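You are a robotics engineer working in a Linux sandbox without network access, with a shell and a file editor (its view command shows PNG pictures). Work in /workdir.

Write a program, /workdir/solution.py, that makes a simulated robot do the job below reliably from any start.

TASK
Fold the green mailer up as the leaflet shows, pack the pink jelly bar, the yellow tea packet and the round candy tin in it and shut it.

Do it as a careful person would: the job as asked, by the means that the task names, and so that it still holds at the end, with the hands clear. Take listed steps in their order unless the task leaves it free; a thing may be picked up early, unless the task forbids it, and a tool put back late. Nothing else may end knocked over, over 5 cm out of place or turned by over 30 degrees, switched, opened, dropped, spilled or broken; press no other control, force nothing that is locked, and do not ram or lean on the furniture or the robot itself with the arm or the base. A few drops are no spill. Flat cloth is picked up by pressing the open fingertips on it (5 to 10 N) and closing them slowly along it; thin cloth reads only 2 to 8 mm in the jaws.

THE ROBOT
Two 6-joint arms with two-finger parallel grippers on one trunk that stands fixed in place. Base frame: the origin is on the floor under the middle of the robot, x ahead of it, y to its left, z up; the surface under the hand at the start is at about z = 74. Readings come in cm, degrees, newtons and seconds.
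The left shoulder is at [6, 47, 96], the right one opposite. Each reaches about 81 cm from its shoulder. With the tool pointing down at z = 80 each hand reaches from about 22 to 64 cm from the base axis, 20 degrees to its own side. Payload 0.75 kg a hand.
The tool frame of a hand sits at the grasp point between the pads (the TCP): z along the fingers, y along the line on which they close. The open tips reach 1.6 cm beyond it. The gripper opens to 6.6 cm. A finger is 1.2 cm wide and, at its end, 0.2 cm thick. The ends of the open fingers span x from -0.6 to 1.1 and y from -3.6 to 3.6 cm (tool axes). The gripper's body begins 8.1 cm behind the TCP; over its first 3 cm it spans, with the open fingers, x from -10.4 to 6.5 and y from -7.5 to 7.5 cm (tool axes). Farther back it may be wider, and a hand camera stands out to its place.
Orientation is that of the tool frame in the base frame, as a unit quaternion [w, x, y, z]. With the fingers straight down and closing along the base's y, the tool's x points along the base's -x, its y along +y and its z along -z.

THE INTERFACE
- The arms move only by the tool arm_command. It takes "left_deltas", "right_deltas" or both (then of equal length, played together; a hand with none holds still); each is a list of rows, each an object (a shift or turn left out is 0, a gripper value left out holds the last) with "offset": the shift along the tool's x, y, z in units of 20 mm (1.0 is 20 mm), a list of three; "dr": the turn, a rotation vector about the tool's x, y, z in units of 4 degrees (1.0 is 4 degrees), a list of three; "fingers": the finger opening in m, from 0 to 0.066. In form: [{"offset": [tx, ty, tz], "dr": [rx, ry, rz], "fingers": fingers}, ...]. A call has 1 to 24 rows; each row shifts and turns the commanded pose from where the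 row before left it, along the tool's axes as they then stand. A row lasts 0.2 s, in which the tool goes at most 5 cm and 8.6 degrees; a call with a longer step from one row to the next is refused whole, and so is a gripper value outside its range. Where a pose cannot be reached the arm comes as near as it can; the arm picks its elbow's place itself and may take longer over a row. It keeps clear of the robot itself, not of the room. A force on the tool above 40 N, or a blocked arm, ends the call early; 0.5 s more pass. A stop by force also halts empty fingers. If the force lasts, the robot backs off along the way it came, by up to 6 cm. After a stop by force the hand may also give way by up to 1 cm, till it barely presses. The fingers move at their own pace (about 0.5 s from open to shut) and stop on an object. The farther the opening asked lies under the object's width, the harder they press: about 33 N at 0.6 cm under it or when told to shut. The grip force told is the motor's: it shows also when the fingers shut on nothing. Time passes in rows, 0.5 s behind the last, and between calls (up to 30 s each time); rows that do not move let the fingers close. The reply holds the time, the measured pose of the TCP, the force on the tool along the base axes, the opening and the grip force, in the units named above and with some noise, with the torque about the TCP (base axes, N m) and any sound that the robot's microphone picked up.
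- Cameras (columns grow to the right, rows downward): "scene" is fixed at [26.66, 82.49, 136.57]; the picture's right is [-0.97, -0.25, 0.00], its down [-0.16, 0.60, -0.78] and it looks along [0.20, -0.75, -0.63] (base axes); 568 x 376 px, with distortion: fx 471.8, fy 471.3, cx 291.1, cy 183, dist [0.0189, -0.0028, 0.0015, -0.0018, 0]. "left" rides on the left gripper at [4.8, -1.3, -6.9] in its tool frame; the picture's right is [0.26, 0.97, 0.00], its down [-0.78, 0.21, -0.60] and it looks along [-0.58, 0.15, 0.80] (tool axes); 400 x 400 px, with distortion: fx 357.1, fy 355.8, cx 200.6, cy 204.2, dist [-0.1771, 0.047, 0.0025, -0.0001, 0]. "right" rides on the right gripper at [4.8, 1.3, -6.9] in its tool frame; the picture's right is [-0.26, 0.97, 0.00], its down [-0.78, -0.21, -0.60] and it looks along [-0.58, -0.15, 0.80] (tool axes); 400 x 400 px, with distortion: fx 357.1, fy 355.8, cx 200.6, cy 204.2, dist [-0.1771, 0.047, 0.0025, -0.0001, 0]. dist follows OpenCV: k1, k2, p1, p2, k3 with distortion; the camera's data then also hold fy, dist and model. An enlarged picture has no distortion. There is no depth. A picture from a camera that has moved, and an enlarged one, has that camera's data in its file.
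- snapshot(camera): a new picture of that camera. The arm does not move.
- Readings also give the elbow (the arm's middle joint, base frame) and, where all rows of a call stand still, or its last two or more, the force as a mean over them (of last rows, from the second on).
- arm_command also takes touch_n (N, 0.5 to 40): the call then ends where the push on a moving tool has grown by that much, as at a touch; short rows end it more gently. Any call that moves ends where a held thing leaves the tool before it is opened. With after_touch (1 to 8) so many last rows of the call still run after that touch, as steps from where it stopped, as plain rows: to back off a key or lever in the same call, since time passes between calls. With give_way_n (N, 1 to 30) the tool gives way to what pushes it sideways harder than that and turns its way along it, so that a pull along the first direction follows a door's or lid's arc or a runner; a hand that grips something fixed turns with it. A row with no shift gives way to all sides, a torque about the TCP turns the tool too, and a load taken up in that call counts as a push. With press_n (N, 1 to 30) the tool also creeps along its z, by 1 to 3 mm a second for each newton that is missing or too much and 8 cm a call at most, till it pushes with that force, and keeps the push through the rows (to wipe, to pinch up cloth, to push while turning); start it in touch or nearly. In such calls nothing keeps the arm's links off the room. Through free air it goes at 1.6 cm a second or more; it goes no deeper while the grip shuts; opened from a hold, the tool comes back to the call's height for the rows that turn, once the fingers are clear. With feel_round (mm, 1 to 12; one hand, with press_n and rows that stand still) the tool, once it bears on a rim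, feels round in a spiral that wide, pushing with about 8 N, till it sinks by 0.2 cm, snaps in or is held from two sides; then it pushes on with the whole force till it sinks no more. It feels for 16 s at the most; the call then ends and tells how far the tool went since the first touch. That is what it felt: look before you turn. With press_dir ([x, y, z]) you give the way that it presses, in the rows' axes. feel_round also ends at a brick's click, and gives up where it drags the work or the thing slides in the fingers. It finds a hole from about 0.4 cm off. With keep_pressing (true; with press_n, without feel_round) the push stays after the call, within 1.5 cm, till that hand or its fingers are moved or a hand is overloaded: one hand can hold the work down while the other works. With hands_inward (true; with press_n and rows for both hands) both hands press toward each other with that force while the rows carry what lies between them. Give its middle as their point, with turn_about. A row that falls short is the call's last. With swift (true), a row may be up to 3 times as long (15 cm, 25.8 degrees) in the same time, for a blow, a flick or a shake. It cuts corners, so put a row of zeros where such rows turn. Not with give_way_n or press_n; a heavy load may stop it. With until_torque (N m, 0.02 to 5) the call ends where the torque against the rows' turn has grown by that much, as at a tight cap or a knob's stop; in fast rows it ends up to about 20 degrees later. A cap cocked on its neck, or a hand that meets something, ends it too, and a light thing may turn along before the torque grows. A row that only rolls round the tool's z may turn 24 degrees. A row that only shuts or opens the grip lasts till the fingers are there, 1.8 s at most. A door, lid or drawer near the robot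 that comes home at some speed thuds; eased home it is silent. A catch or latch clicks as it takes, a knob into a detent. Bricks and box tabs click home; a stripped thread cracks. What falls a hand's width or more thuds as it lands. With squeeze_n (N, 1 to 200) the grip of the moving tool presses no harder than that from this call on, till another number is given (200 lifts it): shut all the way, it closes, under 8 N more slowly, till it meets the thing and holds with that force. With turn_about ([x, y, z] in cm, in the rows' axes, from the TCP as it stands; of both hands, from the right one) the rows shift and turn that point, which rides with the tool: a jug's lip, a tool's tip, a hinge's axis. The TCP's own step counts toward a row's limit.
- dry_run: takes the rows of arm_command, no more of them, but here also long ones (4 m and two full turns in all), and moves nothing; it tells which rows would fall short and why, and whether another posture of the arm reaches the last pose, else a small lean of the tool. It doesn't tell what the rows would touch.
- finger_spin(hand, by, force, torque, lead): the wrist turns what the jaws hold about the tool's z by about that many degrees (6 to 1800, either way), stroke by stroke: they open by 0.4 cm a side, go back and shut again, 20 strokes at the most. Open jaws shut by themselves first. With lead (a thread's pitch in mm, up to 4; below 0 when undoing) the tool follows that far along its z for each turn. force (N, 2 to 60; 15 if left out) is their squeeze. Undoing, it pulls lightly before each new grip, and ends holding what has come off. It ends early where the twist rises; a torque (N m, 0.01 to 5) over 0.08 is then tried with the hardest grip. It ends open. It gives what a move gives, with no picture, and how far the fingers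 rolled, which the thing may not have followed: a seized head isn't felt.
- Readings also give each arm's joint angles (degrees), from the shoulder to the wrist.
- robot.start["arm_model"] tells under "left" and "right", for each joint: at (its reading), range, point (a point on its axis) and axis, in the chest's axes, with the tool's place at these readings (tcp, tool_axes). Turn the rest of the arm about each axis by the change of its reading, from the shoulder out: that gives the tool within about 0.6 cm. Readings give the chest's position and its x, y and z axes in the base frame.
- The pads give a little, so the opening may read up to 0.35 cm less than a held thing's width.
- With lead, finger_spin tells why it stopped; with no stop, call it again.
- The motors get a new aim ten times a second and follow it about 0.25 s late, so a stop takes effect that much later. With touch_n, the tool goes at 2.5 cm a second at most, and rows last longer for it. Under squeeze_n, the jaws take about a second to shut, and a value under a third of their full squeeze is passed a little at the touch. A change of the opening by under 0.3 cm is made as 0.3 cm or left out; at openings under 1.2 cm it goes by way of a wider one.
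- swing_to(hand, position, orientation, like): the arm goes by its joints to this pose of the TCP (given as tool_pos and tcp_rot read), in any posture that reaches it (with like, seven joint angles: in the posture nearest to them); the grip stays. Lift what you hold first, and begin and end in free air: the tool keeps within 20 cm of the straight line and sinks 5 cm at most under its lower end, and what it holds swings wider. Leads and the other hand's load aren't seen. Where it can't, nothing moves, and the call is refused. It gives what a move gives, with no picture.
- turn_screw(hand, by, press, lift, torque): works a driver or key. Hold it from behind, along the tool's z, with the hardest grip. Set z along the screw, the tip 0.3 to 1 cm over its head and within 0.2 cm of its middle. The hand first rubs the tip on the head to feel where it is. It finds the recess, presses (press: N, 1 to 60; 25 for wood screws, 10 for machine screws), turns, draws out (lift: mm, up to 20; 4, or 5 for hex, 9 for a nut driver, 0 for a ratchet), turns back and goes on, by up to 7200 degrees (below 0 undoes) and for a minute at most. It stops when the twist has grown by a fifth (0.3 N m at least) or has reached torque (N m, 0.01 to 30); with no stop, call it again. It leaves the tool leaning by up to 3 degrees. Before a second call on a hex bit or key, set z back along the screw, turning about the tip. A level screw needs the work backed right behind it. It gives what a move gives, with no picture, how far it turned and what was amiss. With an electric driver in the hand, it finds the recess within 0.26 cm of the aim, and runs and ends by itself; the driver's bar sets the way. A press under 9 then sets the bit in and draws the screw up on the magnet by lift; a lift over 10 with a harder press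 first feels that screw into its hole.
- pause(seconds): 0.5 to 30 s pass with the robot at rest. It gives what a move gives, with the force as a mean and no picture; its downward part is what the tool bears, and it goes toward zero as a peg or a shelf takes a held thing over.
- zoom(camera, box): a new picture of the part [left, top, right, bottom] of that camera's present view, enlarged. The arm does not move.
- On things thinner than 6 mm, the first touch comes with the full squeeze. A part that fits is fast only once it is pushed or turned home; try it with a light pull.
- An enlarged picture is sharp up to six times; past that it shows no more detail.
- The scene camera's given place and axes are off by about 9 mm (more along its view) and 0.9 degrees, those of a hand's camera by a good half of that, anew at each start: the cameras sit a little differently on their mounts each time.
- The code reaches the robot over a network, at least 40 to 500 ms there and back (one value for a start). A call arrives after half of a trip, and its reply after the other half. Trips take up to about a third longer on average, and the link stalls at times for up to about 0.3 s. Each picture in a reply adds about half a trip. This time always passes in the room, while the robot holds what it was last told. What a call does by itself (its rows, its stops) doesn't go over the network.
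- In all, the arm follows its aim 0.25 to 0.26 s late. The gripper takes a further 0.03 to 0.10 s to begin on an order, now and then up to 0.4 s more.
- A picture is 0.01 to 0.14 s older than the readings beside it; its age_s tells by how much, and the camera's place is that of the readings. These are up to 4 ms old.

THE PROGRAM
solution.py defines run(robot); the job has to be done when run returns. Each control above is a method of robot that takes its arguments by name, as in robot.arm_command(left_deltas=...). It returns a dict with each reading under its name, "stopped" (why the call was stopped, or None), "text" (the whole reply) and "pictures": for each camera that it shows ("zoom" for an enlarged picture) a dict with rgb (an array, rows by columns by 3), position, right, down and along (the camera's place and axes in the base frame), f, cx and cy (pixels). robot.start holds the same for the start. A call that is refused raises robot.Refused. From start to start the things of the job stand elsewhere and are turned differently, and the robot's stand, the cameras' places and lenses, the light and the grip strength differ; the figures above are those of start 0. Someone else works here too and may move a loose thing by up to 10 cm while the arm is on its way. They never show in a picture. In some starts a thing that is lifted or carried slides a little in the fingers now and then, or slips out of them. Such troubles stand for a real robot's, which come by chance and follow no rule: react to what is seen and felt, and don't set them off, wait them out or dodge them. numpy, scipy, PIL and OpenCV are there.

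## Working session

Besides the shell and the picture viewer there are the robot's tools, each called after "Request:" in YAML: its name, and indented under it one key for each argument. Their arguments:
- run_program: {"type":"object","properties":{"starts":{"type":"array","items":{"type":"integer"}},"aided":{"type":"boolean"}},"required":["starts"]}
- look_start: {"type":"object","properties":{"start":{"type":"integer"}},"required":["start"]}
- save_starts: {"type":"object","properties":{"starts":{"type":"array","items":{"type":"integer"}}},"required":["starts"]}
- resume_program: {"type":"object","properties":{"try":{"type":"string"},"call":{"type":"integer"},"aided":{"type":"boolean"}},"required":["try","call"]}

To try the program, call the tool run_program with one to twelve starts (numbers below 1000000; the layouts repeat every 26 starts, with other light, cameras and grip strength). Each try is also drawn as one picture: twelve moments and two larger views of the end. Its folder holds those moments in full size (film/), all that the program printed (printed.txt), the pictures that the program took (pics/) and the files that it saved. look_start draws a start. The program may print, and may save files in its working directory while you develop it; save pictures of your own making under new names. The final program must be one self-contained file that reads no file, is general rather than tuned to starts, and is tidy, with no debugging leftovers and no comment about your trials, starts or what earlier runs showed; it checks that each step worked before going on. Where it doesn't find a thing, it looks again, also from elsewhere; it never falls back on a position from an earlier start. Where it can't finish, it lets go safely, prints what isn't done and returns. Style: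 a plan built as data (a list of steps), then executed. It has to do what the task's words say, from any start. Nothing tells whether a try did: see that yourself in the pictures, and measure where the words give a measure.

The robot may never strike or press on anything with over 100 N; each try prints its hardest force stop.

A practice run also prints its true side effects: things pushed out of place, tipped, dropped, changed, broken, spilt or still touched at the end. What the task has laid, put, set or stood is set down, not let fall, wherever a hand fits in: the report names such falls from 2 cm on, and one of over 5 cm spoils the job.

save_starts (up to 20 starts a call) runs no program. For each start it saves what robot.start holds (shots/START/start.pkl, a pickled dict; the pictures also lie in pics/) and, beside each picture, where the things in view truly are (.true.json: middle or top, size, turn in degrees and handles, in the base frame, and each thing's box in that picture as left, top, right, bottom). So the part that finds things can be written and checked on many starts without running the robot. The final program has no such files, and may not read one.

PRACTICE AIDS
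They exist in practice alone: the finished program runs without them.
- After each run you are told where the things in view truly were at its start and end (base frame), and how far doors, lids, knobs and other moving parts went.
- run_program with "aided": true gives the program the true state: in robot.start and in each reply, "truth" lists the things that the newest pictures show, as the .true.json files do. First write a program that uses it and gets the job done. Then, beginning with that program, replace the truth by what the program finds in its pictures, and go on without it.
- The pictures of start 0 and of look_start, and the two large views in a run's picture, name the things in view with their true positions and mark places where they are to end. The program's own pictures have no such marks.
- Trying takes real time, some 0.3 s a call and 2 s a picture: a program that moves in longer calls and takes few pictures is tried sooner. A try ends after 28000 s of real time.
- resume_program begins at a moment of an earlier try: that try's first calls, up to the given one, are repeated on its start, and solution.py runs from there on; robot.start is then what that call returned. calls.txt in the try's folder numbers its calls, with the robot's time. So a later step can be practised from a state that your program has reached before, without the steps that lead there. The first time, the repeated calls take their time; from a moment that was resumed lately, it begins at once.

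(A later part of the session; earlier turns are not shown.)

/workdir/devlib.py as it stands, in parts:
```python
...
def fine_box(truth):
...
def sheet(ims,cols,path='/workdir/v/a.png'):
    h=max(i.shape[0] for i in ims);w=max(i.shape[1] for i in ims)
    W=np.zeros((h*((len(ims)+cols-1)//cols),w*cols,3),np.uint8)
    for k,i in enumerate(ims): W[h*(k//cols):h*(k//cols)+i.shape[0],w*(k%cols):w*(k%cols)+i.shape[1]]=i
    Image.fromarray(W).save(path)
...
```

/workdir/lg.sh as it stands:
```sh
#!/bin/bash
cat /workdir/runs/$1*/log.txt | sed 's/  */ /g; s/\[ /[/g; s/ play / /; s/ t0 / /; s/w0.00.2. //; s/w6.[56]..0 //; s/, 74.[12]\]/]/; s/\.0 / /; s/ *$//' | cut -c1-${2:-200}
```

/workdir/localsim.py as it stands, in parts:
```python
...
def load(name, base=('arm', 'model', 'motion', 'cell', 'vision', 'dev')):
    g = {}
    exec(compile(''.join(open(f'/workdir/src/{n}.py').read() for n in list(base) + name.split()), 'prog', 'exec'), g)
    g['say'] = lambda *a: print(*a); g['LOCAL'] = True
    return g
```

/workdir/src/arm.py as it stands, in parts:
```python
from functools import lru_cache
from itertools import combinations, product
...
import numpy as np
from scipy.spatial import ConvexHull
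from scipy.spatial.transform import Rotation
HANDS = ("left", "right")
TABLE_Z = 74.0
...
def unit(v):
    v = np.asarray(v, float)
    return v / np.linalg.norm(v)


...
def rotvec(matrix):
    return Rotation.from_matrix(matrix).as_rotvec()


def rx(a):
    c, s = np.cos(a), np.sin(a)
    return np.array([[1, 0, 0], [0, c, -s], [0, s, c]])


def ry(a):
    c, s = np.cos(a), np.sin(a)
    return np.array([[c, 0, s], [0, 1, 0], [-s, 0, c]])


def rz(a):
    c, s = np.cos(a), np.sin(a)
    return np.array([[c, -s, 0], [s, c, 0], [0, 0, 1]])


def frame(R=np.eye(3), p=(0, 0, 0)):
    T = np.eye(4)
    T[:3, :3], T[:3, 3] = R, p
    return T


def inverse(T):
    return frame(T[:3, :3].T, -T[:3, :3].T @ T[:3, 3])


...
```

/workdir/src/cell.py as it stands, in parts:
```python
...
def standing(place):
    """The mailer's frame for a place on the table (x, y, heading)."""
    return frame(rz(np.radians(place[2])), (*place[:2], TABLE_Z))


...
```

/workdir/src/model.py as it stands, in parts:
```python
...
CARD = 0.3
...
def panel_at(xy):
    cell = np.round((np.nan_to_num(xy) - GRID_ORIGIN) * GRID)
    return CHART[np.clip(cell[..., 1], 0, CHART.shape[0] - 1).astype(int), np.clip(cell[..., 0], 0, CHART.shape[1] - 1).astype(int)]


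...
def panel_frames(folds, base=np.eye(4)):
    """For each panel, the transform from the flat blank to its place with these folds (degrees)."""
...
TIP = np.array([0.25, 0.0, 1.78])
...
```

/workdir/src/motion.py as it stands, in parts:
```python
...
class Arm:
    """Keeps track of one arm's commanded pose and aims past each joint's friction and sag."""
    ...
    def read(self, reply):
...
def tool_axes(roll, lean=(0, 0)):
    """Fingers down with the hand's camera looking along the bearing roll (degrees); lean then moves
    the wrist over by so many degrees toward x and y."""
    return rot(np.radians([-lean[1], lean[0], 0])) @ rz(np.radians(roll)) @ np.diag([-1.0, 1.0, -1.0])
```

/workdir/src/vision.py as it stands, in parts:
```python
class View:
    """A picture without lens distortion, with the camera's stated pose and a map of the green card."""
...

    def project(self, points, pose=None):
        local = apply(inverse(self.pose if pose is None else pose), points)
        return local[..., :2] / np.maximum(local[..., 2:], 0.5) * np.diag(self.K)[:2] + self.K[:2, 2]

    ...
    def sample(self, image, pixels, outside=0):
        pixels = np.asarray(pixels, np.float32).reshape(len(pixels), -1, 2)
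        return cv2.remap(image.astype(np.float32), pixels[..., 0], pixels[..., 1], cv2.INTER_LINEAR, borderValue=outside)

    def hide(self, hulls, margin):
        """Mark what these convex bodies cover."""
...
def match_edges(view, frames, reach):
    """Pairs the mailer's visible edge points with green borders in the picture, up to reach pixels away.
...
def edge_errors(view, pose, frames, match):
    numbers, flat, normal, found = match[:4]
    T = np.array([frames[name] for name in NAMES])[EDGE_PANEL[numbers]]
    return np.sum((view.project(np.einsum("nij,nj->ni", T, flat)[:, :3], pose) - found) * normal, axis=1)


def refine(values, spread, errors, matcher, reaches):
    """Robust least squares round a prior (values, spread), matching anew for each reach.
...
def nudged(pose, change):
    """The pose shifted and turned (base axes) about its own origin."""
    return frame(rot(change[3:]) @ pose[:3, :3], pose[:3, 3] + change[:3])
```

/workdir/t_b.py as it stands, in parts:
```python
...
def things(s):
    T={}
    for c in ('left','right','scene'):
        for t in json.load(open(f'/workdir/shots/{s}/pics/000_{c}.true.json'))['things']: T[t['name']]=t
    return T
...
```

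View /workdir/v/a.png

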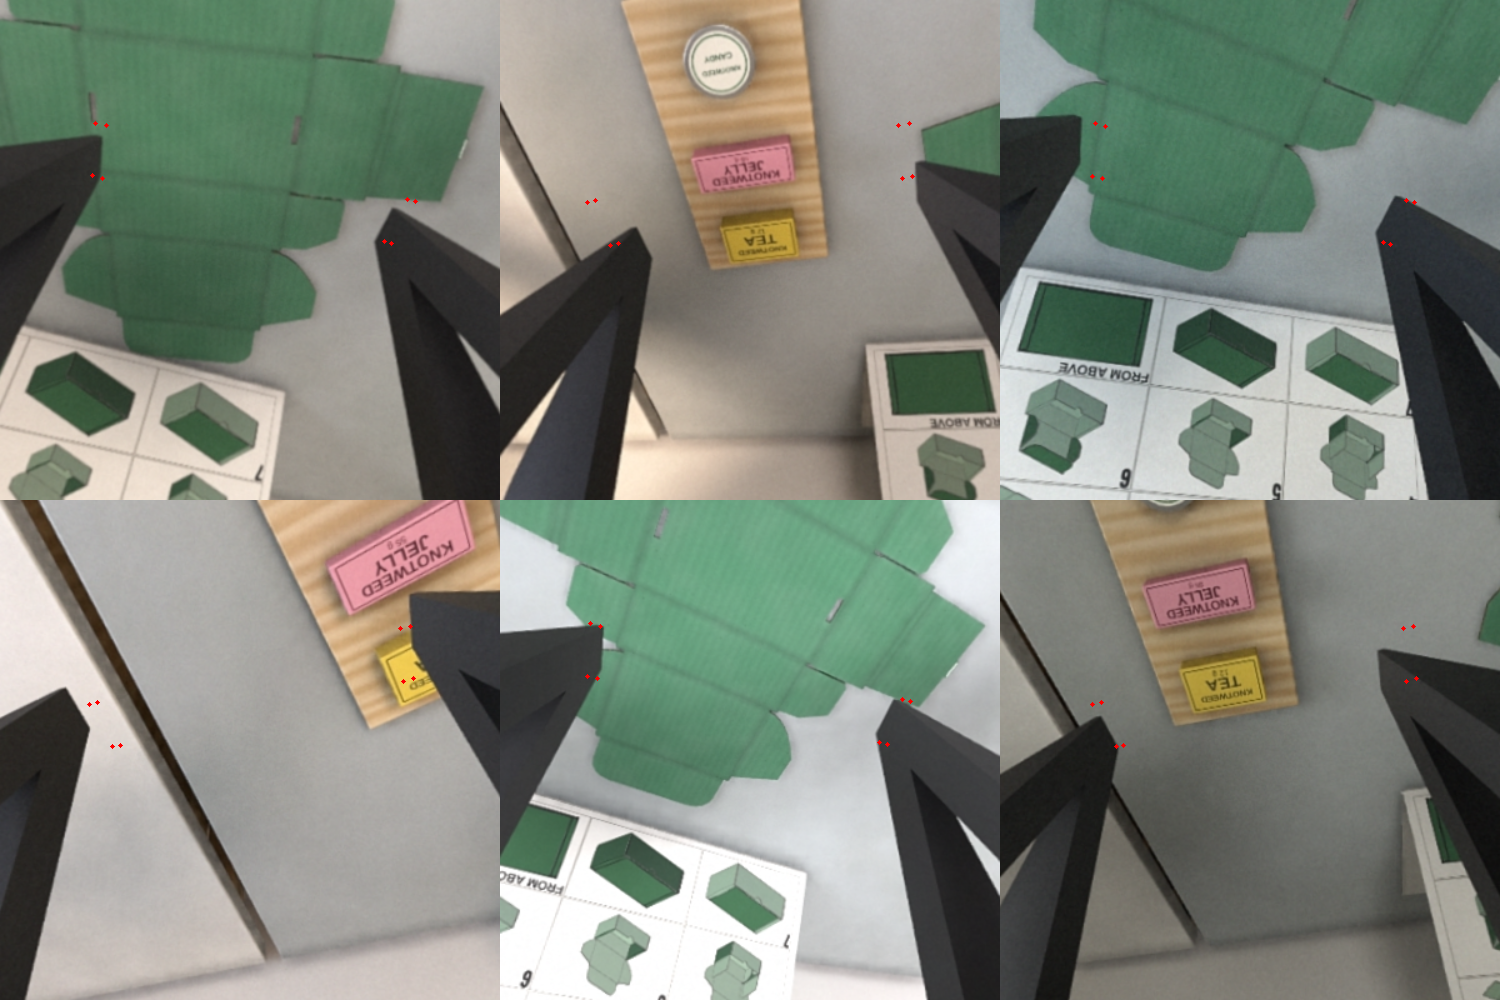

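```bash
cd /workdir; cat > t_f2.py <<'E'
from devlib import *
from scipy.optimize import least_squares
from scipy.ndimage import map_coordinates
def outline(p,half):
    xa,za,xb,zb,lo,t,ux,uy=p
    A=np.array([xa,half,za]);B=np.array([xb,half,zb])
    P=np.vstack([np.linspace(A,B,7)[1:-1],B+np.outer(np.linspace(.3,3.5,8),[lo,0,-1]),A+[0,t,0]+np.outer(np.linspace(.3,2.2,6),[ux,uy,-1])])
    return np.vstack([P,P*[1,-1,1]])
D=[]
for s in range(26):
  st=pickle.load(open(f'shots/{s}/start.pkl','rb'))
  for h in HANDS:
    v=View(st['pictures'][h]); a=Arm(h,st); M=inverse(a.pose)@v.stated
    g=cv2.GaussianBlur(v.rgb.max(2).astype(np.float32),(0,0),.8)
    seeds=v.project(np.array([[0.2,3.3,-1.0],[0.2,-3.3,-1.0]]),M).clip(3,396).astype(int)
    ex=np.minimum(v.rgb[...,1].astype(float)-v.rgb[...,0],v.rgb[...,1].astype(float)-v.rgb[...,2])
    g=g+3*np.maximum(cv2.GaussianBlur(ex,(0,0),.8)-3,0)
    t,_=cv2.threshold(np.minimum(g,130).astype(np.uint8),0,1,cv2.THRESH_OTSU)
    m=cv2.morphologyEx((g<t).astype(np.uint8),cv2.MORPH_OPEN,np.ones((5,5)))
    n,lab=cv2.connectedComponents(m)
    m=np.isin(lab,[lab[y,x] for x,y in seeds if lab[y,x]]).astype(np.uint8)
    sdf=np.where(m,0.5-cv2.distanceTransform(m,cv2.DIST_L2,5),cv2.distanceTransform(1-m,cv2.DIST_L2,5)-0.5)
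    D.append((s,h,v,M,sdf,a.width/2))
def res(p,x,d):
    s,h,v,M,sdf,half=d
    px=v.project(outline(p,half),nudged(M,x))
    return map_coordinates(sdf,px.T[::-1],order=1,mode='nearest')*((px>1).all(1)&(px<398).all(1))
p=np.array([.85,1.78,-.35,1.78,-.33,.2,.2,.42]); X=np.zeros((len(D),6)); sd=np.array([.5,.4,.6,.007,.007,.007])
for it in range(6):
    for k,d in enumerate(D):
        X[k]=least_squares(lambda x:np.r_[res(p,x,d)/1.5,x/sd],X[k],x_scale=sd,loss='soft_l1',diff_step=None).x
    rms=np.array([np.abs(res(p,X[k],d)).mean() for k,d in enumerate(D)]); ok=np.flatnonzero(rms<max(np.median(rms)*2,.7))
    def f(z):
        XX=z[8:].reshape(-1,6)
        return np.concatenate([np.r_[res(z[:8],XX[i],D[k])/1.5,XX[i]/sd] for i,k in enumerate(ok)])
    from scipy.sparse import lil_matrix
    S=lil_matrix((44*len(ok),8+6*len(ok))); S[:,:8]=1
    for i in range(len(ok)): S[44*i:44*i+44,8+6*i:14+6*i]=1
    r=least_squares(f,np.r_[p,X[ok].ravel()],jac_sparsity=S,x_scale=np.r_[[.1]*8,np.tile(sd,len(ok))],max_nfev=25); p=r.x[:8]; X[ok]=r.x[8:].reshape(-1,6)
    print(p.round(3).tolist(),len(ok),np.median(rms).round(2),X[ok].mean(0),X[ok].std(0)[:3],np.degrees(X[ok].std(0)[3:]))
for k,d in enumerate(D):
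    if d[0] in(1,6): print(d[:2],X[k][:3],np.degrees(X[k][3:]),rms[k])
print(rms.round(1))
ims=[]
for k in (0,1,12,13,2,21):
    s,h,v,M,sdf,half=D[k]; im=v.rgb.copy()
    for u in v.project(outline(p,half),nudged(M,X[k])): cv2.circle(im,tuple(np.round(u).astype(int)),1,(255,0,0),-1)
    ims.append(im)
sheet(ims,3)
E
time python t_f2.py
```

```text
[0.58, 2.058, -0.386, 1.95, -0.163, 0.265, 0.212, 0.394] 34 4.33 [ 0.09 -0.21  0.19 -0.    0.   -0.  ] [0.51 1.39 0.43] [0.87 0.23 0.56]
[0.597, 2.039, -0.342, 1.96, -0.169, 0.308, 0.222, 0.363] 34 0.73 [ 0.11 -0.19  0.18  0.    0.    0.  ] [0.48 1.35 0.45] [0.8  0.26 0.51]
[0.597, 2.039, -0.342, 1.96, -0.169, 0.308, 0.222, 0.363] 36 0.69 [ 0.13 -0.47  0.18  0.    0.    0.  ] [0.58 2.14 0.47] [1.07 0.25 0.6 ]
[0.597, 2.039, -0.342, 1.96, -0.169, 0.308, 0.222, 0.363] 38 0.68 [ 0.11 -0.03  0.18 -0.   -0.    0.  ] [0.58 2.83 0.47] [1.12 0.18 0.62]
[0.597, 2.039, -0.342, 1.96, -0.169, 0.308, 0.222, 0.363] 39 0.68 [ 0.1  -0.21  0.18  0.    0.    0.  ] [0.59 2.97 0.46] [1.15 0.19 0.64]
[0.597, 2.039, -0.342, 1.96, -0.169, 0.308, 0.222, 0.363] 39 0.68 [ 0.1 -0.2  0.2  0.  -0.   0. ] [0.59 2.97 0.46] [1.11 0.19 0.63]
(1, 'left') [-0.03  0.2  -0.1 ] [0.82 0.13 0.13] 0.41528425
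(1, 'right') [ 0.09 -0.25  0.45] [-1.4   0.06 -0.33] 0.49154988
(6, 'left') [ 0. -0. -0.] [ 0. -0.  0.] 128.1568
(6, 'right') [0. 0. 0.] [0. 0. 0.] inf
[  0.5   0.5   0.4   0.5   0.5  98.8   0.4   1.1   0.4 111.3   0.6   0.4 128.2   inf   0.6   0.7   0.5   0.8   0.5   0.8 108.3   0.9  95.    0.7   0.9 115.2 120.6   0.7
   1.2 126.1   0.5   0.9   0.5   0.6   0.4   0.7   0.6   inf   0.4   0.6   0.    0.5 116.4   1.  111.4   0.5   0.4   0.7   0.4   1.1 120.7   0. ]
numpy/_core/_methods.py:134: RuntimeWarning: overflow encountered in reduce
  ret = umr_sum(arr, axis, dtype, out, keepdims, where=where)

real	0m10.906s
user	0m10.258s
sys	0m0.490s
```

```bash
cd /workdir; python - <<'E'
s=open('t_f2.py').read()
s=s.replace("m=np.isin(lab,[lab[y,x] for x,y in seeds if lab[y,x]]).astype(np.uint8)","m=np.isin(lab,1+np.argsort(-np.bincount(lab.ravel())[1:])[:2]).astype(np.uint8)")
s=s.replace("p=np.array([.85,1.78,-.35,1.78,-.33,.2,.2,.42])","p=np.array([.6,1.78,-.4,1.78,-.17,.25,.2,.38])").replace("ok=np.flatnonzero(rms<max(np.median(rms)*2,.7))","ok=np.flatnonzero((rms<max(np.median(rms)*1.6,.6))&(np.abs(X[:,:3]).max(1)<2))")
s=s.replace("max_nfev=25","max_nfev=60,tr_options={'atol':1e-10,'btol':1e-10}")
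open('t_f2.py','w').write(s)
E
time python t_f2.py
```

```text
[0.655, 1.701, -0.339, 1.757, -0.177, 0.148, 0.206, 0.41] 44 0.53 [-0.21  0.08  0.14  0.   -0.    0.  ] [0.44 0.28 0.54] [0.7  0.22 0.32]
[0.729, 1.651, -0.293, 1.741, -0.175, 0.08, 0.201, 0.428] 44 0.46 [-0.2   0.08  0.12  0.   -0.    0.  ] [0.43 0.28 0.54] [0.71 0.17 0.31]
[0.794, 1.567, -0.231, 1.673, -0.178, 0.054, 0.201, 0.424] 46 0.48 [-0.14  0.07  0.07  0.   -0.   -0.  ] [0.46 0.28 0.6 ] [0.71 0.18 0.3 ]
[0.798, 1.557, -0.226, 1.67, -0.179, 0.055, 0.202, 0.421] 48 0.49 [-0.14  0.07  0.08  0.   -0.    0.  ] [0.45 0.29 0.61] [0.81 0.18 0.28]
[0.826, 1.565, -0.2, 1.68, -0.179, 0.049, 0.2, 0.424] 46 0.46 [-0.14  0.07  0.1   0.   -0.    0.  ] [0.43 0.29 0.62] [0.83 0.16 0.3 ]
[0.857, 1.492, -0.174, 1.61, -0.177, 0.038, 0.201, 0.426] 45 0.47 [-0.11  0.06  0.03  0.   -0.   -0.  ] [0.43 0.29 0.62] [0.69 0.16 0.31]
(1, 'left') [ 0.09  0.1  -0.51] [ 0.37  0.11 -0.21] 0.4576006
(1, 'right') [ 0.21 -0.2   0.04] [-1.11  0.02 -0.11] 0.4591793
(6, 'left') [-0.21  0.47  0.04] [ 0.3   0.05 -0.04] 0.3071645
(6, 'right') [-0.87 -0.15  0.61] [-1.12 -0.41  0.61] 0.35713053
[0.4 0.6 0.5 0.5 0.4 0.4 0.4 1.3 0.4 0.6 0.5 0.6 0.3 0.4 0.5 0.8 0.4 0.6 0.6 0.8 0.3 1.  0.4 0.9 0.4 0.6 0.3 0.6 0.4 0.5 0.4 0.3 0.4 0.5 0.5 0.6 0.5 0.5 0.3 0.6 0.4 0.5
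 0.3 0.8 0.5 0.5 0.4 0.6 0.4 1.1 0.4 0.6]
real	0m16.683s
user	0m16.718s
sys	0m0.256s
```

```bash
cd /workdir; python - <<'E'
s=open('t_f2.py').read()
s=s.replace('''def outline(p,half):
    xa,za,xb,zb,lo,t,ux,uy=p''','''def outline(p,half,h):
    return np.vstack([one(p[:8],half),one(p[8:],half)*[1,-1,1]])*[1,1 if h=='right' else -1,1]
def one(p,half):
    xa,za,xb,zb,lo,t,ux,uy=p''').replace("    return np.vstack([P,P*[1,-1,1]])","    return P")
s=s.replace("outline(p,half),","outline(p,half,h),").replace("p=np.array([.6,1.78,-.4,1.78,-.17,.25,.2,.38])","p0=np.array([.68,1.7,-.35,1.74,-.177,.12,.2,.42]*2); p=p0.copy()")
s=s.replace('''XX=z[8:].reshape(-1,6)
        return np.concatenate([np.r_[res(z[:8],XX[i],D[k])/1.5,XX[i]/sd] for i,k in enumerate(ok)])''','''XX=z[16:].reshape(-1,6)
        return np.concatenate([np.r_[res(z[:16],XX[i],D[k])/1.5,XX[i]/sd] for i,k in enumerate(ok)]+[(z[:16]-p0)/np.array([.3,.05,.3,.05,.05,.1,.05,.05]*2)])''')
s=s.replace("S=lil_matrix((44*len(ok),8+6*len(ok))); S[:,:8]=1","S=lil_matrix((44*len(ok)+16,16+6*len(ok))); S[:,:16]=1").replace("8+6*i:14+6*i","16+6*i:22+6*i").replace("[.1]*8","[.1]*16").replace("p=r.x[:8]; X[ok]=r.x[8:]","p=r.x[:16]; X[ok]=r.x[16:]")
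s=s.replace("sd=np.array([.5,.4,.6,.007,.007,.007])","sd=np.array([.45,.3,.55,.005,.005,.005])")
open('t_f2.py','w').write(s)
E
time python t_f2.py
```

```text
[0.772, 1.696, -0.235, 1.649, -0.102, 0.136, 0.205, 0.411, 0.771, 1.698, -0.241, 1.729, -0.213, 0.093, 0.196, 0.445] 45 0.6 [-0.14  0.06  0.14 -0.   -0.   -0.  ] [0.47 0.24 0.54] [0.23 0.12 0.23]
[0.86, 1.673, -0.159, 1.673, -0.1, 0.123, 0.206, 0.411, 0.847, 1.69, -0.167, 1.734, -0.213, 0.084, 0.196, 0.449] 44 0.35 [-0.06  0.04  0.17 -0.   -0.   -0.  ] [0.46 0.25 0.58] [0.22 0.1  0.25]
[0.868, 1.672, -0.152, 1.699, -0.098, 0.118, 0.207, 0.409, 0.839, 1.723, -0.174, 1.776, -0.214, 0.081, 0.196, 0.451] 45 0.33 [-0.07  0.05  0.23 -0.   -0.   -0.  ] [0.46 0.25 0.62] [0.23 0.08 0.25]
[0.899, 1.666, -0.121, 1.707, -0.1, 0.115, 0.207, 0.411, 0.876, 1.702, -0.131, 1.757, -0.214, 0.082, 0.197, 0.45] 44 0.33 [-0.02  0.04  0.18 -0.   -0.   -0.  ] [0.45 0.25 0.56] [0.21 0.12 0.26]
[0.899, 1.666, -0.121, 1.708, -0.1, 0.115, 0.207, 0.411, 0.876, 1.702, -0.131, 1.758, -0.214, 0.082, 0.197, 0.45] 45 0.34 [-0.01  0.04  0.17 -0.    0.    0.  ] [0.45 0.25 0.56] [0.24 0.08 0.28]
[0.908, 1.67, -0.112, 1.719, -0.102, 0.113, 0.206, 0.411, 0.886, 1.706, -0.122, 1.766, -0.214, 0.082, 0.197, 0.448] 44 0.35 [-0.01  0.04  0.19 -0.    0.   -0.  ] [0.45 0.25 0.56] [0.24 0.08 0.26]
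(1, 'left') [ 0.16  0.02 -0.31] [ 0.04  0.08 -0.11] 0.32316792
(1, 'right') [ 0.26 -0.03  0.23] [-0.31  0.05  0.08] 0.29334316
(6, 'left') [-0.13  0.35  0.23] [-0.28 -0.04 -0.07] 0.29389632
(6, 'right') [-0.84  0.02  0.8 ] [-0.18 -0.2   0.71] 0.38662553
[0.3 0.4 0.3 0.3 0.3 0.3 0.2 1.2 0.3 0.5 0.3 0.6 0.3 0.4 0.3 0.4 0.2 0.6 0.4 0.4 0.3 0.7 0.3 0.7 0.3 0.6 0.4 0.5 0.3 0.3 0.2 0.3 0.3 0.3 0.3 0.6 0.4 0.5 0.3 0.4 0.3 0.3
 0.3 0.8 0.3 0.3 0.3 0.5 0.2 1.  0.3 0.5]
real	0m34.551s
user	0m34.409s
sys	0m0.249s
```

```bash
cd /workdir; ./lg.sh 039 300 | cut -c1-140 | tail -14; echo; ./lg.sh 040 300 | cut -c1-140; echo; ./lg.sh 042 300 | cut -c1-140 | head -42
```

```text
38 80.4 run r [-2.2 -4.76 3.14] w3.57/2 [-24 -16 6] [35.8, 19.8] -71 fw=132
39 81.7 run r [-1.55 -4.78 2.73] w3.63/4 [-23 -13 14] [35.9, 19.8] -70 fw=142 lfe=-13 rfe=-13
40 82.6 STOP a hand fell short r [-1.46 -4.8 2.56] w3.63/4 [-15 -5 19] [35.9, 19.8] -70 fw=145 lfe=-20 rfe=-20
68.2, 0.0, 35.8, 27.3, 50.5, -64.6]
right_elbow: [22.2, -21.71, 101.59]
right hand out of reach, approached as far as the arm can: row 1 (row 1: joint 2 at its end (1 is at the shoulder); short by 0.5 cm and 0 de
right joints allow a turn about the tool's z of: [240.0, -110.0]
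chest position: [-0.05, -0.03, 96.0]
chest axes: [[1.0, 0.0, 0.0005], [0.0, 1.0, 0.0003], [-0.0005, -0.0003, 1.0]]

40 85 run l [-1.36 4.32 3.69] [1 -2 4] [36.8, 19.5] -69.0 fw=143 lfe=-15 rfe=-15
41 86.3 run l [-0.47 4.47 3.13] [-10 5 11] [37.3, 19.6] -70 fw=146 lfe=-19 rfe=-19
42 87.5 run l [-0.27 4.57 2.84] [-16 7 23] [37.3, 19.6] -70 fw=149 lfe=-26 rfe=-26
43 88.5 run l [0.02 4.29 2.54] [-19 8 30] [37.3, 19.6] -70 fw=154 lfe=-37 rfe=-37
44 89.6 run l [0.2 4.4 1.96] [-17 5 30] [37.3, 19.6] -70 fw=160 lfe=-58 rfe=-58
45 91.2 run l [0.33 3.9 2.12] w0.00/0 [-3 0 14] [37.5, 19.6] -70 fw=158 lfe=-62 rfe=-62
46 92.3 run l [0.31 3.88 2.12] w0.00/0 [-1 4 24] [37.5, 19.6] -70 fw=158 lfe=-65 rfe=-66
47 94.7 run l [-4.57 4.5 10.21] w0.00/0 [8 -9 -5] [37.5, 19.7] -70 fw=153 lfe=-51 rfe=-51
48 96.5 run r [-5.13 -4.59 9.06] w3.51/0 [23 18 -5] [38.2, 20.8] -66 fw=92 lfe=-33 rfe=-33

50 102.8 park r [-28.87 -38.9 24.17] [10 4 2] [38.2, 20.8] -66 fw=92 lfe=-33 rfe=-33
52 108 to l [-5.57 3.08 7.46] w4.51/0 [-3 6 3] [38.2, 20.8] -66.0 fw=92 lfe=-33 rfe=-33
53 111.3 l [-5. 2.9 2.82] w0.19/34 [0 3 3] [38.4, 20.7] -66 fw=92 lfe=-32 rfe=-33
54 114.3 dragged l [-5.05 2.88 2.81] w0.19/33 [-3 5 3] [32.4, 16.8] -75 fw=92 lfe=-32 rfe=-33
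55 116.6 l [-5.64 2.9 7.12] w4.47/0 [-1 1 -10] [32.4, 16.8] -75 fw=92 lfe=-32 rfe=-33
56 120.9 park l [0.72 35.97 20.27] [5 0 1] [32.4, 16.8] -75 fw=92 lfe=-32 rfe=-33
57 126 to r [-5.16 -4.55 7.27] w4.49/0 [-11 -10 0] [32.4, 16.8] -75.0 fw=92 lfe=-32 rfe=-33
58 129.3 r [-4.73 -4.63 2.74] w0.19/33 [10 9 1] [32.6, 16.8] -75 fw=97 lfe=-32 rfe=-29
59 133.8 to l [17.12 13.97 1.62] [-2 1 2] [32.7, 16.8] -75 fw=97 lfe=-32 rfe=-29
60 135.5 r [-4. -5.25 7.3 ] w0.19/33 [-18 -15 3] [33.2, 16.6, 78.3] -74 t10 bw=1 fw=97 lfe=-32 rfe=-29
61 137.9 l [16.79 4.96 0.35] [-8 7 6] [33.4, 16.5, 78.4] -76 t8 bw=1 fw=99 llw=3 rfe=-25
62 139.4 r [-4.48 -4.91 2.74] w0.19/33 [13 6 9] [33.2, 16.5, 75.0] -76 t9 bw=1 fw=107 llw=2 rfe=-25 row=2
63 141.7 r [-5.34 -4.5 6.66] w4.47/0 [7 7 -7] [33.3, 16.5, 75.1] -76 t8 bw=1 fw=92 llw=2 rfe=-25 row=1
64 146.8 to r [-1.02 -2.4 2.74] [-6 -6 2] [33.3, 16.5, 75.1] -76 t8 bw=1 fw=92 lfe=-32 llw=2 rfe=-25 row=1
65 149.3 r [-1.3 -2.76 0.53] [10 9 13] [33.3, 16.0] -78 bw=12 fw=85 lfe=-32 llw=14 l=3 rfe=-25
66 151.7 l [13.13 5.05 8.12] w6.59/1 [10 -5 -13] [33.3, 16.0] -78 bw=46 fw=85 lfe=-32 llw=17 l=6 rfe=-25
67 153.8 l [5.73 4.96 11.74] w6.59/1 [9 -4 -11] [33.2, 16.0] -78 bw=88 fw=85 llw=10 l=6 rfe=-25
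68 156.9 l [14.76 14.96 6.75] [10 -2 -11] [33.2, 16.0] -78 bw=38 fw=85 lfe=-32 llw=10 rfe=-25
69 158.8 r [-1.27 -2.59 2.07] [13 12 -10] [33.2, 16.0] -78 bw=38 fw=85 lfe=-32 llw=10 rfe=-25
70 163.8 to r [-5.2 -4.64 7.02] w4.47/0 [4 4 1] [33.2, 16.0] -78 bw=38 fw=85 llw=10 rfe=-25
71 167.2 r [-4.76 -4.53 2.72] w0.19/32 [4 4 1] [33.5, 16.0] -77 t1 bw=35 fw=97 lfe=-32 llw=10 rfe=-25
72 170.1 dragged r [-4.79 -4.47 2.82] w0.19/34 [-2 -5 1] [35.2, 18.0, 74.3] -100 t1 bw=35 fw=96 rfe=-25
73 172.4 r [-5.33 -4.56 6.82] w4.45/0 [4 12 -8] [35.3, 17.9] -100 fw=92 lfe=-32 llw=10 rfe=-25
74 175.2 to r [0.29 -15.06 3.06] [0 3 1] [35.3, 17.9] -100 lfe=-32 llw=10 rfe=-25
75 177.9 r [0.18 -15.59 0.81] [0 2 15] [35.2, 17.8] -100 lfe=-32 llw=10 rfe=-25
76 180.8 to l [16.93 14.96 4.49] [-5 -1 3] [35.2, 17.8] -100 fw=92 llw=10 rfe=-25
77 183.3 l [15. 3.78 7.9 ] [16 -1 -9] [35.2, 17.8, 74.5] -100 t2 bw=43 llw=11 rfe=-25 riw=1
78 186.8 l [-0.79 3.91 11.07] w6.59/1 [11 1 -9] [35.2, 17.8] -100 fw=92 lfe=-32 llw=10 l=5 rfe=-25 riw=1
79 188.1 l [-4.22 3.89 8.56] w6.59/1 [6 0 6] [35.2, 17.8] -100 fw=92 lfe=-32 llw=10 l=8 rfe=-25 riw=1
80 189 l [-5.06 3.87 7.44] [8 -1 6] [35.2, 17.8] -100.0 fw=92 lfe=-32 llw=10 l=15 rbe=-3 rfe=-25 riw=1
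81 192.5 l [10.48 15.05 11.69] [-13 -4 3] [35.2, 17.8] -100 llw=10 l=2 rfe=-25
82 194.4 r [-0.01 -15.69 2.27] [6 11 -12] [35.2, 17.8] -100 llw=10 l=2 rfe=-25
```

```bash
cd /workdir; cp -r src old/src_ctx10; cat >> src/vision.py <<'E'


def level_grid(centre, span, step):
    """Points of a square on the table, as rows (y) by columns (x)."""
    ticks = np.arange(-span, span + step / 2, step)
    x, y = np.meshgrid(centre[0] + ticks, centre[1] + ticks)
    return np.dstack([x, y, np.full_like(x, TABLE_Z + CARD)])


def find_blank(views, centre, span, headings, step=0.5):
    """The place of the flat blank that best covers the green in these views, and how much of it (cm2) is seen."""
    grid = level_grid(centre, span + 28, step)
    evidence = np.clip(sum(view.sample(view.evidence(), view.project(grid)) for view in views), -1, 1)
    local = level_grid((0, 0), 28, step)[..., :2]
    best = []
    for heading in headings:
        shape = (panel_at(local @ rz(np.radians(heading))[:2, :2]) >= 0).astype(np.float32)
        _, score, _, corner = cv2.minMaxLoc(cv2.matchTemplate(evidence, shape, cv2.TM_CCORR))
        best.append((score * step ** 2, *(np.array(centre[:2]) - span + step * np.array(corner)), heading))
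    return np.array(max(best)[1:]), max(best)[0]


def finger_outline(hand):
    """Points on the outline that the open fingers show to the hand's camera (tool frame)."""
    points = []
    for sign, upper, lower, taper, rim, flare in (
            (1, (0.76, 3.3, 1.67), (-0.26, 3.3, 1.72), -0.102, 0.11, (0.206, 0.411, -1)),
            (-1, (0.74, 3.3, 1.7), (-0.27, 3.3, 1.76), -0.214, 0.08, (0.197, 0.448, -1))):
        edges = [np.linspace(upper, lower, 7)[1:-1], lower + np.outer(np.linspace(0.3, 3.5, 8), (taper, 0, -1)),
                 np.add(upper, (0, rim, 0)) + np.outer(np.linspace(0.3, 2.2, 6), flare)]
        points.append(np.vstack(edges) * [1, sign if hand == "right" else -sign, 1])
    return np.vstack(points)


def find_mount(hand, views, mount):
    """From the fingers, which stay dark in all views: how the camera truly sits on the hand, and what they hide."""
    bright = cv2.GaussianBlur(np.sort([view.rgb.max(axis=2) for view in views], axis=0)[-2], (0, 0), 0.8)
    level = cv2.threshold(bright, 0, 1, cv2.THRESH_OTSU)[0]
    labels = cv2.connectedComponents(cv2.morphologyEx((bright < level).astype(np.uint8), cv2.MORPH_OPEN, np.ones((5, 5))))[1]
    mask = np.isin(labels, 1 + np.argsort(-np.bincount(labels.ravel())[1:])[:2]).astype(np.uint8)
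    distance = cv2.distanceTransform(1 - mask, cv2.DIST_L2, 5) - cv2.distanceTransform(mask, cv2.DIST_L2, 5) + mask - 0.5
    spread, outline = np.array([0.45, 0.3, 0.6, 0.005, 0.005, 0.005]), finger_outline(hand)

    def errors(change):
        pixels = views[0].project(outline, nudged(mount, change * spread))
        return np.r_[map_coordinates(distance, pixels.T[::-1], order=1, mode="nearest") / 1.5, change]

    return least_squares(errors, np.zeros(6), loss="soft_l1").x * spread, cv2.dilate(mask, np.ones((9, 9))) > 0


def sight_on_blank(view, place):
    """The camera's pose in the flat blank's frame and its covariance, or None where the picture doesn't tell."""
    place, seen = find_blank([view], place, 8, place[2] + np.arange(-14, 15, 2))
    start, frames = inverse(standing(place)) @ view.pose, panel_frames({})
    sight = copy(view)

    def matcher(change, reach):
        sight.pose = nudged(start, change)
        return match_edges(sight, frames, reach)

    change, covariance = refine(np.zeros(6), [2, 2, 1.5, 0.06, 0.06, 0.03], lambda change, match: edge_errors(
        sight, nudged(start, change), frames, match), matcher, [20, 14, 10, 6, 4, 3, 3])
    match = matcher(change, 3)
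    good = np.sum(np.abs(edge_errors(sight, sight.pose, frames, match)) < 1.2)
    return (sight.pose, covariance) if seen > 60 and good > max(40, 0.6 * len(match[4])) else None


def fit_arms(sights, mounts, place):
    """The joints' offsets and the cameras' mounts that explain the sights (arm, joints, mount, pose, covariance)
    of one blank. Gives them for each hand, the blank's place, and each sight's misfit."""
    spread = np.r_[np.tile(np.r_[np.radians([1, 0.8, 0.8, 3, 2, 3]), 0.12, 0.1, 0.15, [0.006] * 3], 2), 5, 5, 10]
    prior = np.r_[np.zeros(6), mounts["left"], np.zeros(6), mounts["right"], place]
    play = np.diag([0.06] * 3 + [0.002] * 3) ** 2
    whiten = [np.linalg.inv(np.linalg.cholesky(sight[4] + play)) for sight in sights]

    def misfits(values):
        found = []
        for (arm, q, mount, pose, _), scale in zip(sights, whiten):
            own = values[:12] if arm.hand == "left" else values[12:24]
            camera = inverse(standing(values[24:])) @ arm.kin.pose(q + own[:6]) @ nudged(mount, own[6:])
            found.append(scale @ np.r_[camera[:3, 3] - pose[:3, 3], rotvec(camera[:3, :3] @ pose[:3, :3].T)])
        return np.array(found)

    weights, steps = np.ones((len(sights), 1)), np.zeros(len(prior))
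    for _ in range(4):
        steps = least_squares(lambda x: np.r_[(weights * misfits(prior + x * spread)).ravel(), x], steps).x
        misfit = np.sqrt(np.mean(misfits(prior + steps * spread) ** 2, axis=1))
        weights = 1 / np.sqrt(1 + (misfit[:, None] / 2) ** 4)
    values = prior + steps * spread
    return {"left": values[:12], "right": values[12:24]}, values[24:], misfit


def aimed(hand, target, bearing, elevation, distance, spin=0):
    """The tool's pose from which its camera sees a point between the fingertips, looking along this bearing."""
    eye = np.array([4.8, -1.3 if hand == "left" else 1.3, -6.9])
    gaze = unit(TIP - eye)
    x, y, z = tool_axes(0) @ gaze
    R = (rz(np.radians(bearing)) @ ry(np.radians(elevation)) @ rx(np.radians(spin)) @ ry(np.arcsin(z))
         @ rz(-np.arctan2(y, x)) @ tool_axes(0))
    return frame(R, target - R @ (eye + distance * gaze))
E
python - <<'E'
s=open('/workdir/src/vision.py').read()
s=s.replace('''    def project(self, points, pose=None):''','''    def evidence(self):
        """For each pixel: 1 for green card, -1 for anything else, 0 where the robot may hide it."""
        return np.where(self.hidden | self.dark, 0, 2 * self.soft - 1).astype(np.float32)

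    def project(self, points, pose=None):''')
open('/workdir/src/vision.py','w').write(s)
s=open('/workdir/src/arm.py').read()
s=s.replace("from functools","from copy import copy\nfrom functools").replace("from scipy.spatial import","from scipy.ndimage import map_coordinates\nfrom scipy.optimize import least_squares\nfrom scipy.spatial import",1)
open('/workdir/src/arm.py','w').write(s)
E
cat > t_c3.py <<'E'
from devlib import *
import time
for s in range(26):
    st=pickle.load(open(f'shots/{s}/start.pkl','rb')); t=time.time()
    from t_b import things
    m=things(s)['green mailer']
    p,seen=find_blank([View(st['pictures'][c]) for c in ('scene','left','right')],(38,5),28,range(-180,180,4))
    print(s,(p-[*m['centre'][:2],m['yaw']+90]).round(1),round(seen),end='; ')
print(time.time()-t)
for run in ['006_start6','006_start1']:
    log=pickle.load(open(f'runs/{run}/log.pkl','rb')); B=fine_box(log[0][1]); place=np.array([*B[:2,3],np.degrees(np.arctan2(B[1,0],B[0,0]))])
    sights=[]; mounts={}; t=time.time()
    for h in HANDS:
        arm=Arm(h,log[0][2]); E=[e for e in log[1:-1] if e[0]==h and e[4]>6]; V=[View(e[5]) for e in E]
        M=inverse(E[0][3])@V[0].stated
        mounts[h],mask=find_mount(h,V,M); print(h,mounts[h][:3],np.degrees(mounts[h][3:]))
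        for e,v in zip(E,V):
            v.hidden|=mask; v.pose=e[3]@nudged(M,mounts[h]); r=sight_on_blank(v,place+[1,-1,2])
            if r: sights.append((arm,e[1],inverse(arm.kin.pose(e[1]))@v.stated,*r))
            else: print('miss')
    cal,p,mis=fit_arms(sights,mounts,place+[1,-1,2])
    for h in HANDS: print(np.degrees(cal[h][:6]),cal[h][6:9],np.degrees(cal[h][9:]))
    print(p-place,mis.round(1),time.time()-t)
E
python t_c3.py
```

```text
0 [-0.3  0.4  0. ] 875; 1 [ 1.8 -1.1  1. ] 825; 2 [-2. -1. -1.] 819; 3 [-0.5 -0.5  1. ] 886; 4 [-0.1  0.6  0. ] 797; 5 [-0.8  0.1  1. ] 865; 6 [ 0.4 -1.1  0. ] 910; 7 [ 0.8 -0.1 -1. ] 903; 8 [ 0.  1. -1.] 902; 9 [-1.5 -1.3 -2. ] 868; 10 [ 0.6 -0.7 -2. ] 888; 11 [-1.1  0.1  2. ] 920; 12 [ 0.4 -0.5  0. ] 919; 13 [-0.1 -1.8 -1. ] 879; 14 [-2.2  1.8 -1. ] 901; 15 [-0.5  0.3 -2. ] 865; 16 [-0.9  1.6 -2. ] 772; 17 [-0.2  0.3  1. ] 917; 18 [-1.8  1.3  2. ] 821; 19 [-0.7  0.7  1. ] 750; 20 [ 0.  -0.7 -1. ] 870; 21 [-0.9  0.   1. ] 826; 22 [-1.1  0.2  0. ] 812; 23 [ 2.9 -3.1  1. ] 851; 24 [-0.7  1.1 -2. ] 767; 25 [-1.3  0.8  1. ] 859; 0.27834367752075195
left [-0.33  0.4   0.16] [-0.21  0.05 -0.09]
right [-1.02 -0.03  0.63] [-0.    0.08  0.05]
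miss
[-0.07 -0.07  0.32  0.02 -0.14  2.08] [-0.35  0.37  0.1 ] [-0.08 -0.05 -0.04]
[-0.01  0.53 -0.57  1.2  -0.13  2.19] [-1.03 -0.02  0.63] [ 0.01 -0.02  0.07]
[-0.    0.02  0.26] [0.7 0.5 1.2 1.9 1.5 0.3 0.5 1.  3.6] 1.8008804321289062
left [-0.04  0.11 -0.41] [ 0.05 -0.03 -0.03]
right [ 0.16 -0.02  0.2 ] [-0.07  0.    0.05]
miss
miss
miss
[-0.1   0.12 -0.17  0.47  1.36 -1.7 ] [ 0.    0.24 -0.38] [ 0.42  0.01 -0.19]
[-1.34 -0.06 -0.1   4.99  0.14  2.26] [ 0.13 -0.04  0.25] [-0.34  0.04  0.1 ]
[-0.31  0.34  0.35] [1.9 1.3 1.4 1.  1.  0.4 0.3] 1.6339683532714844
```

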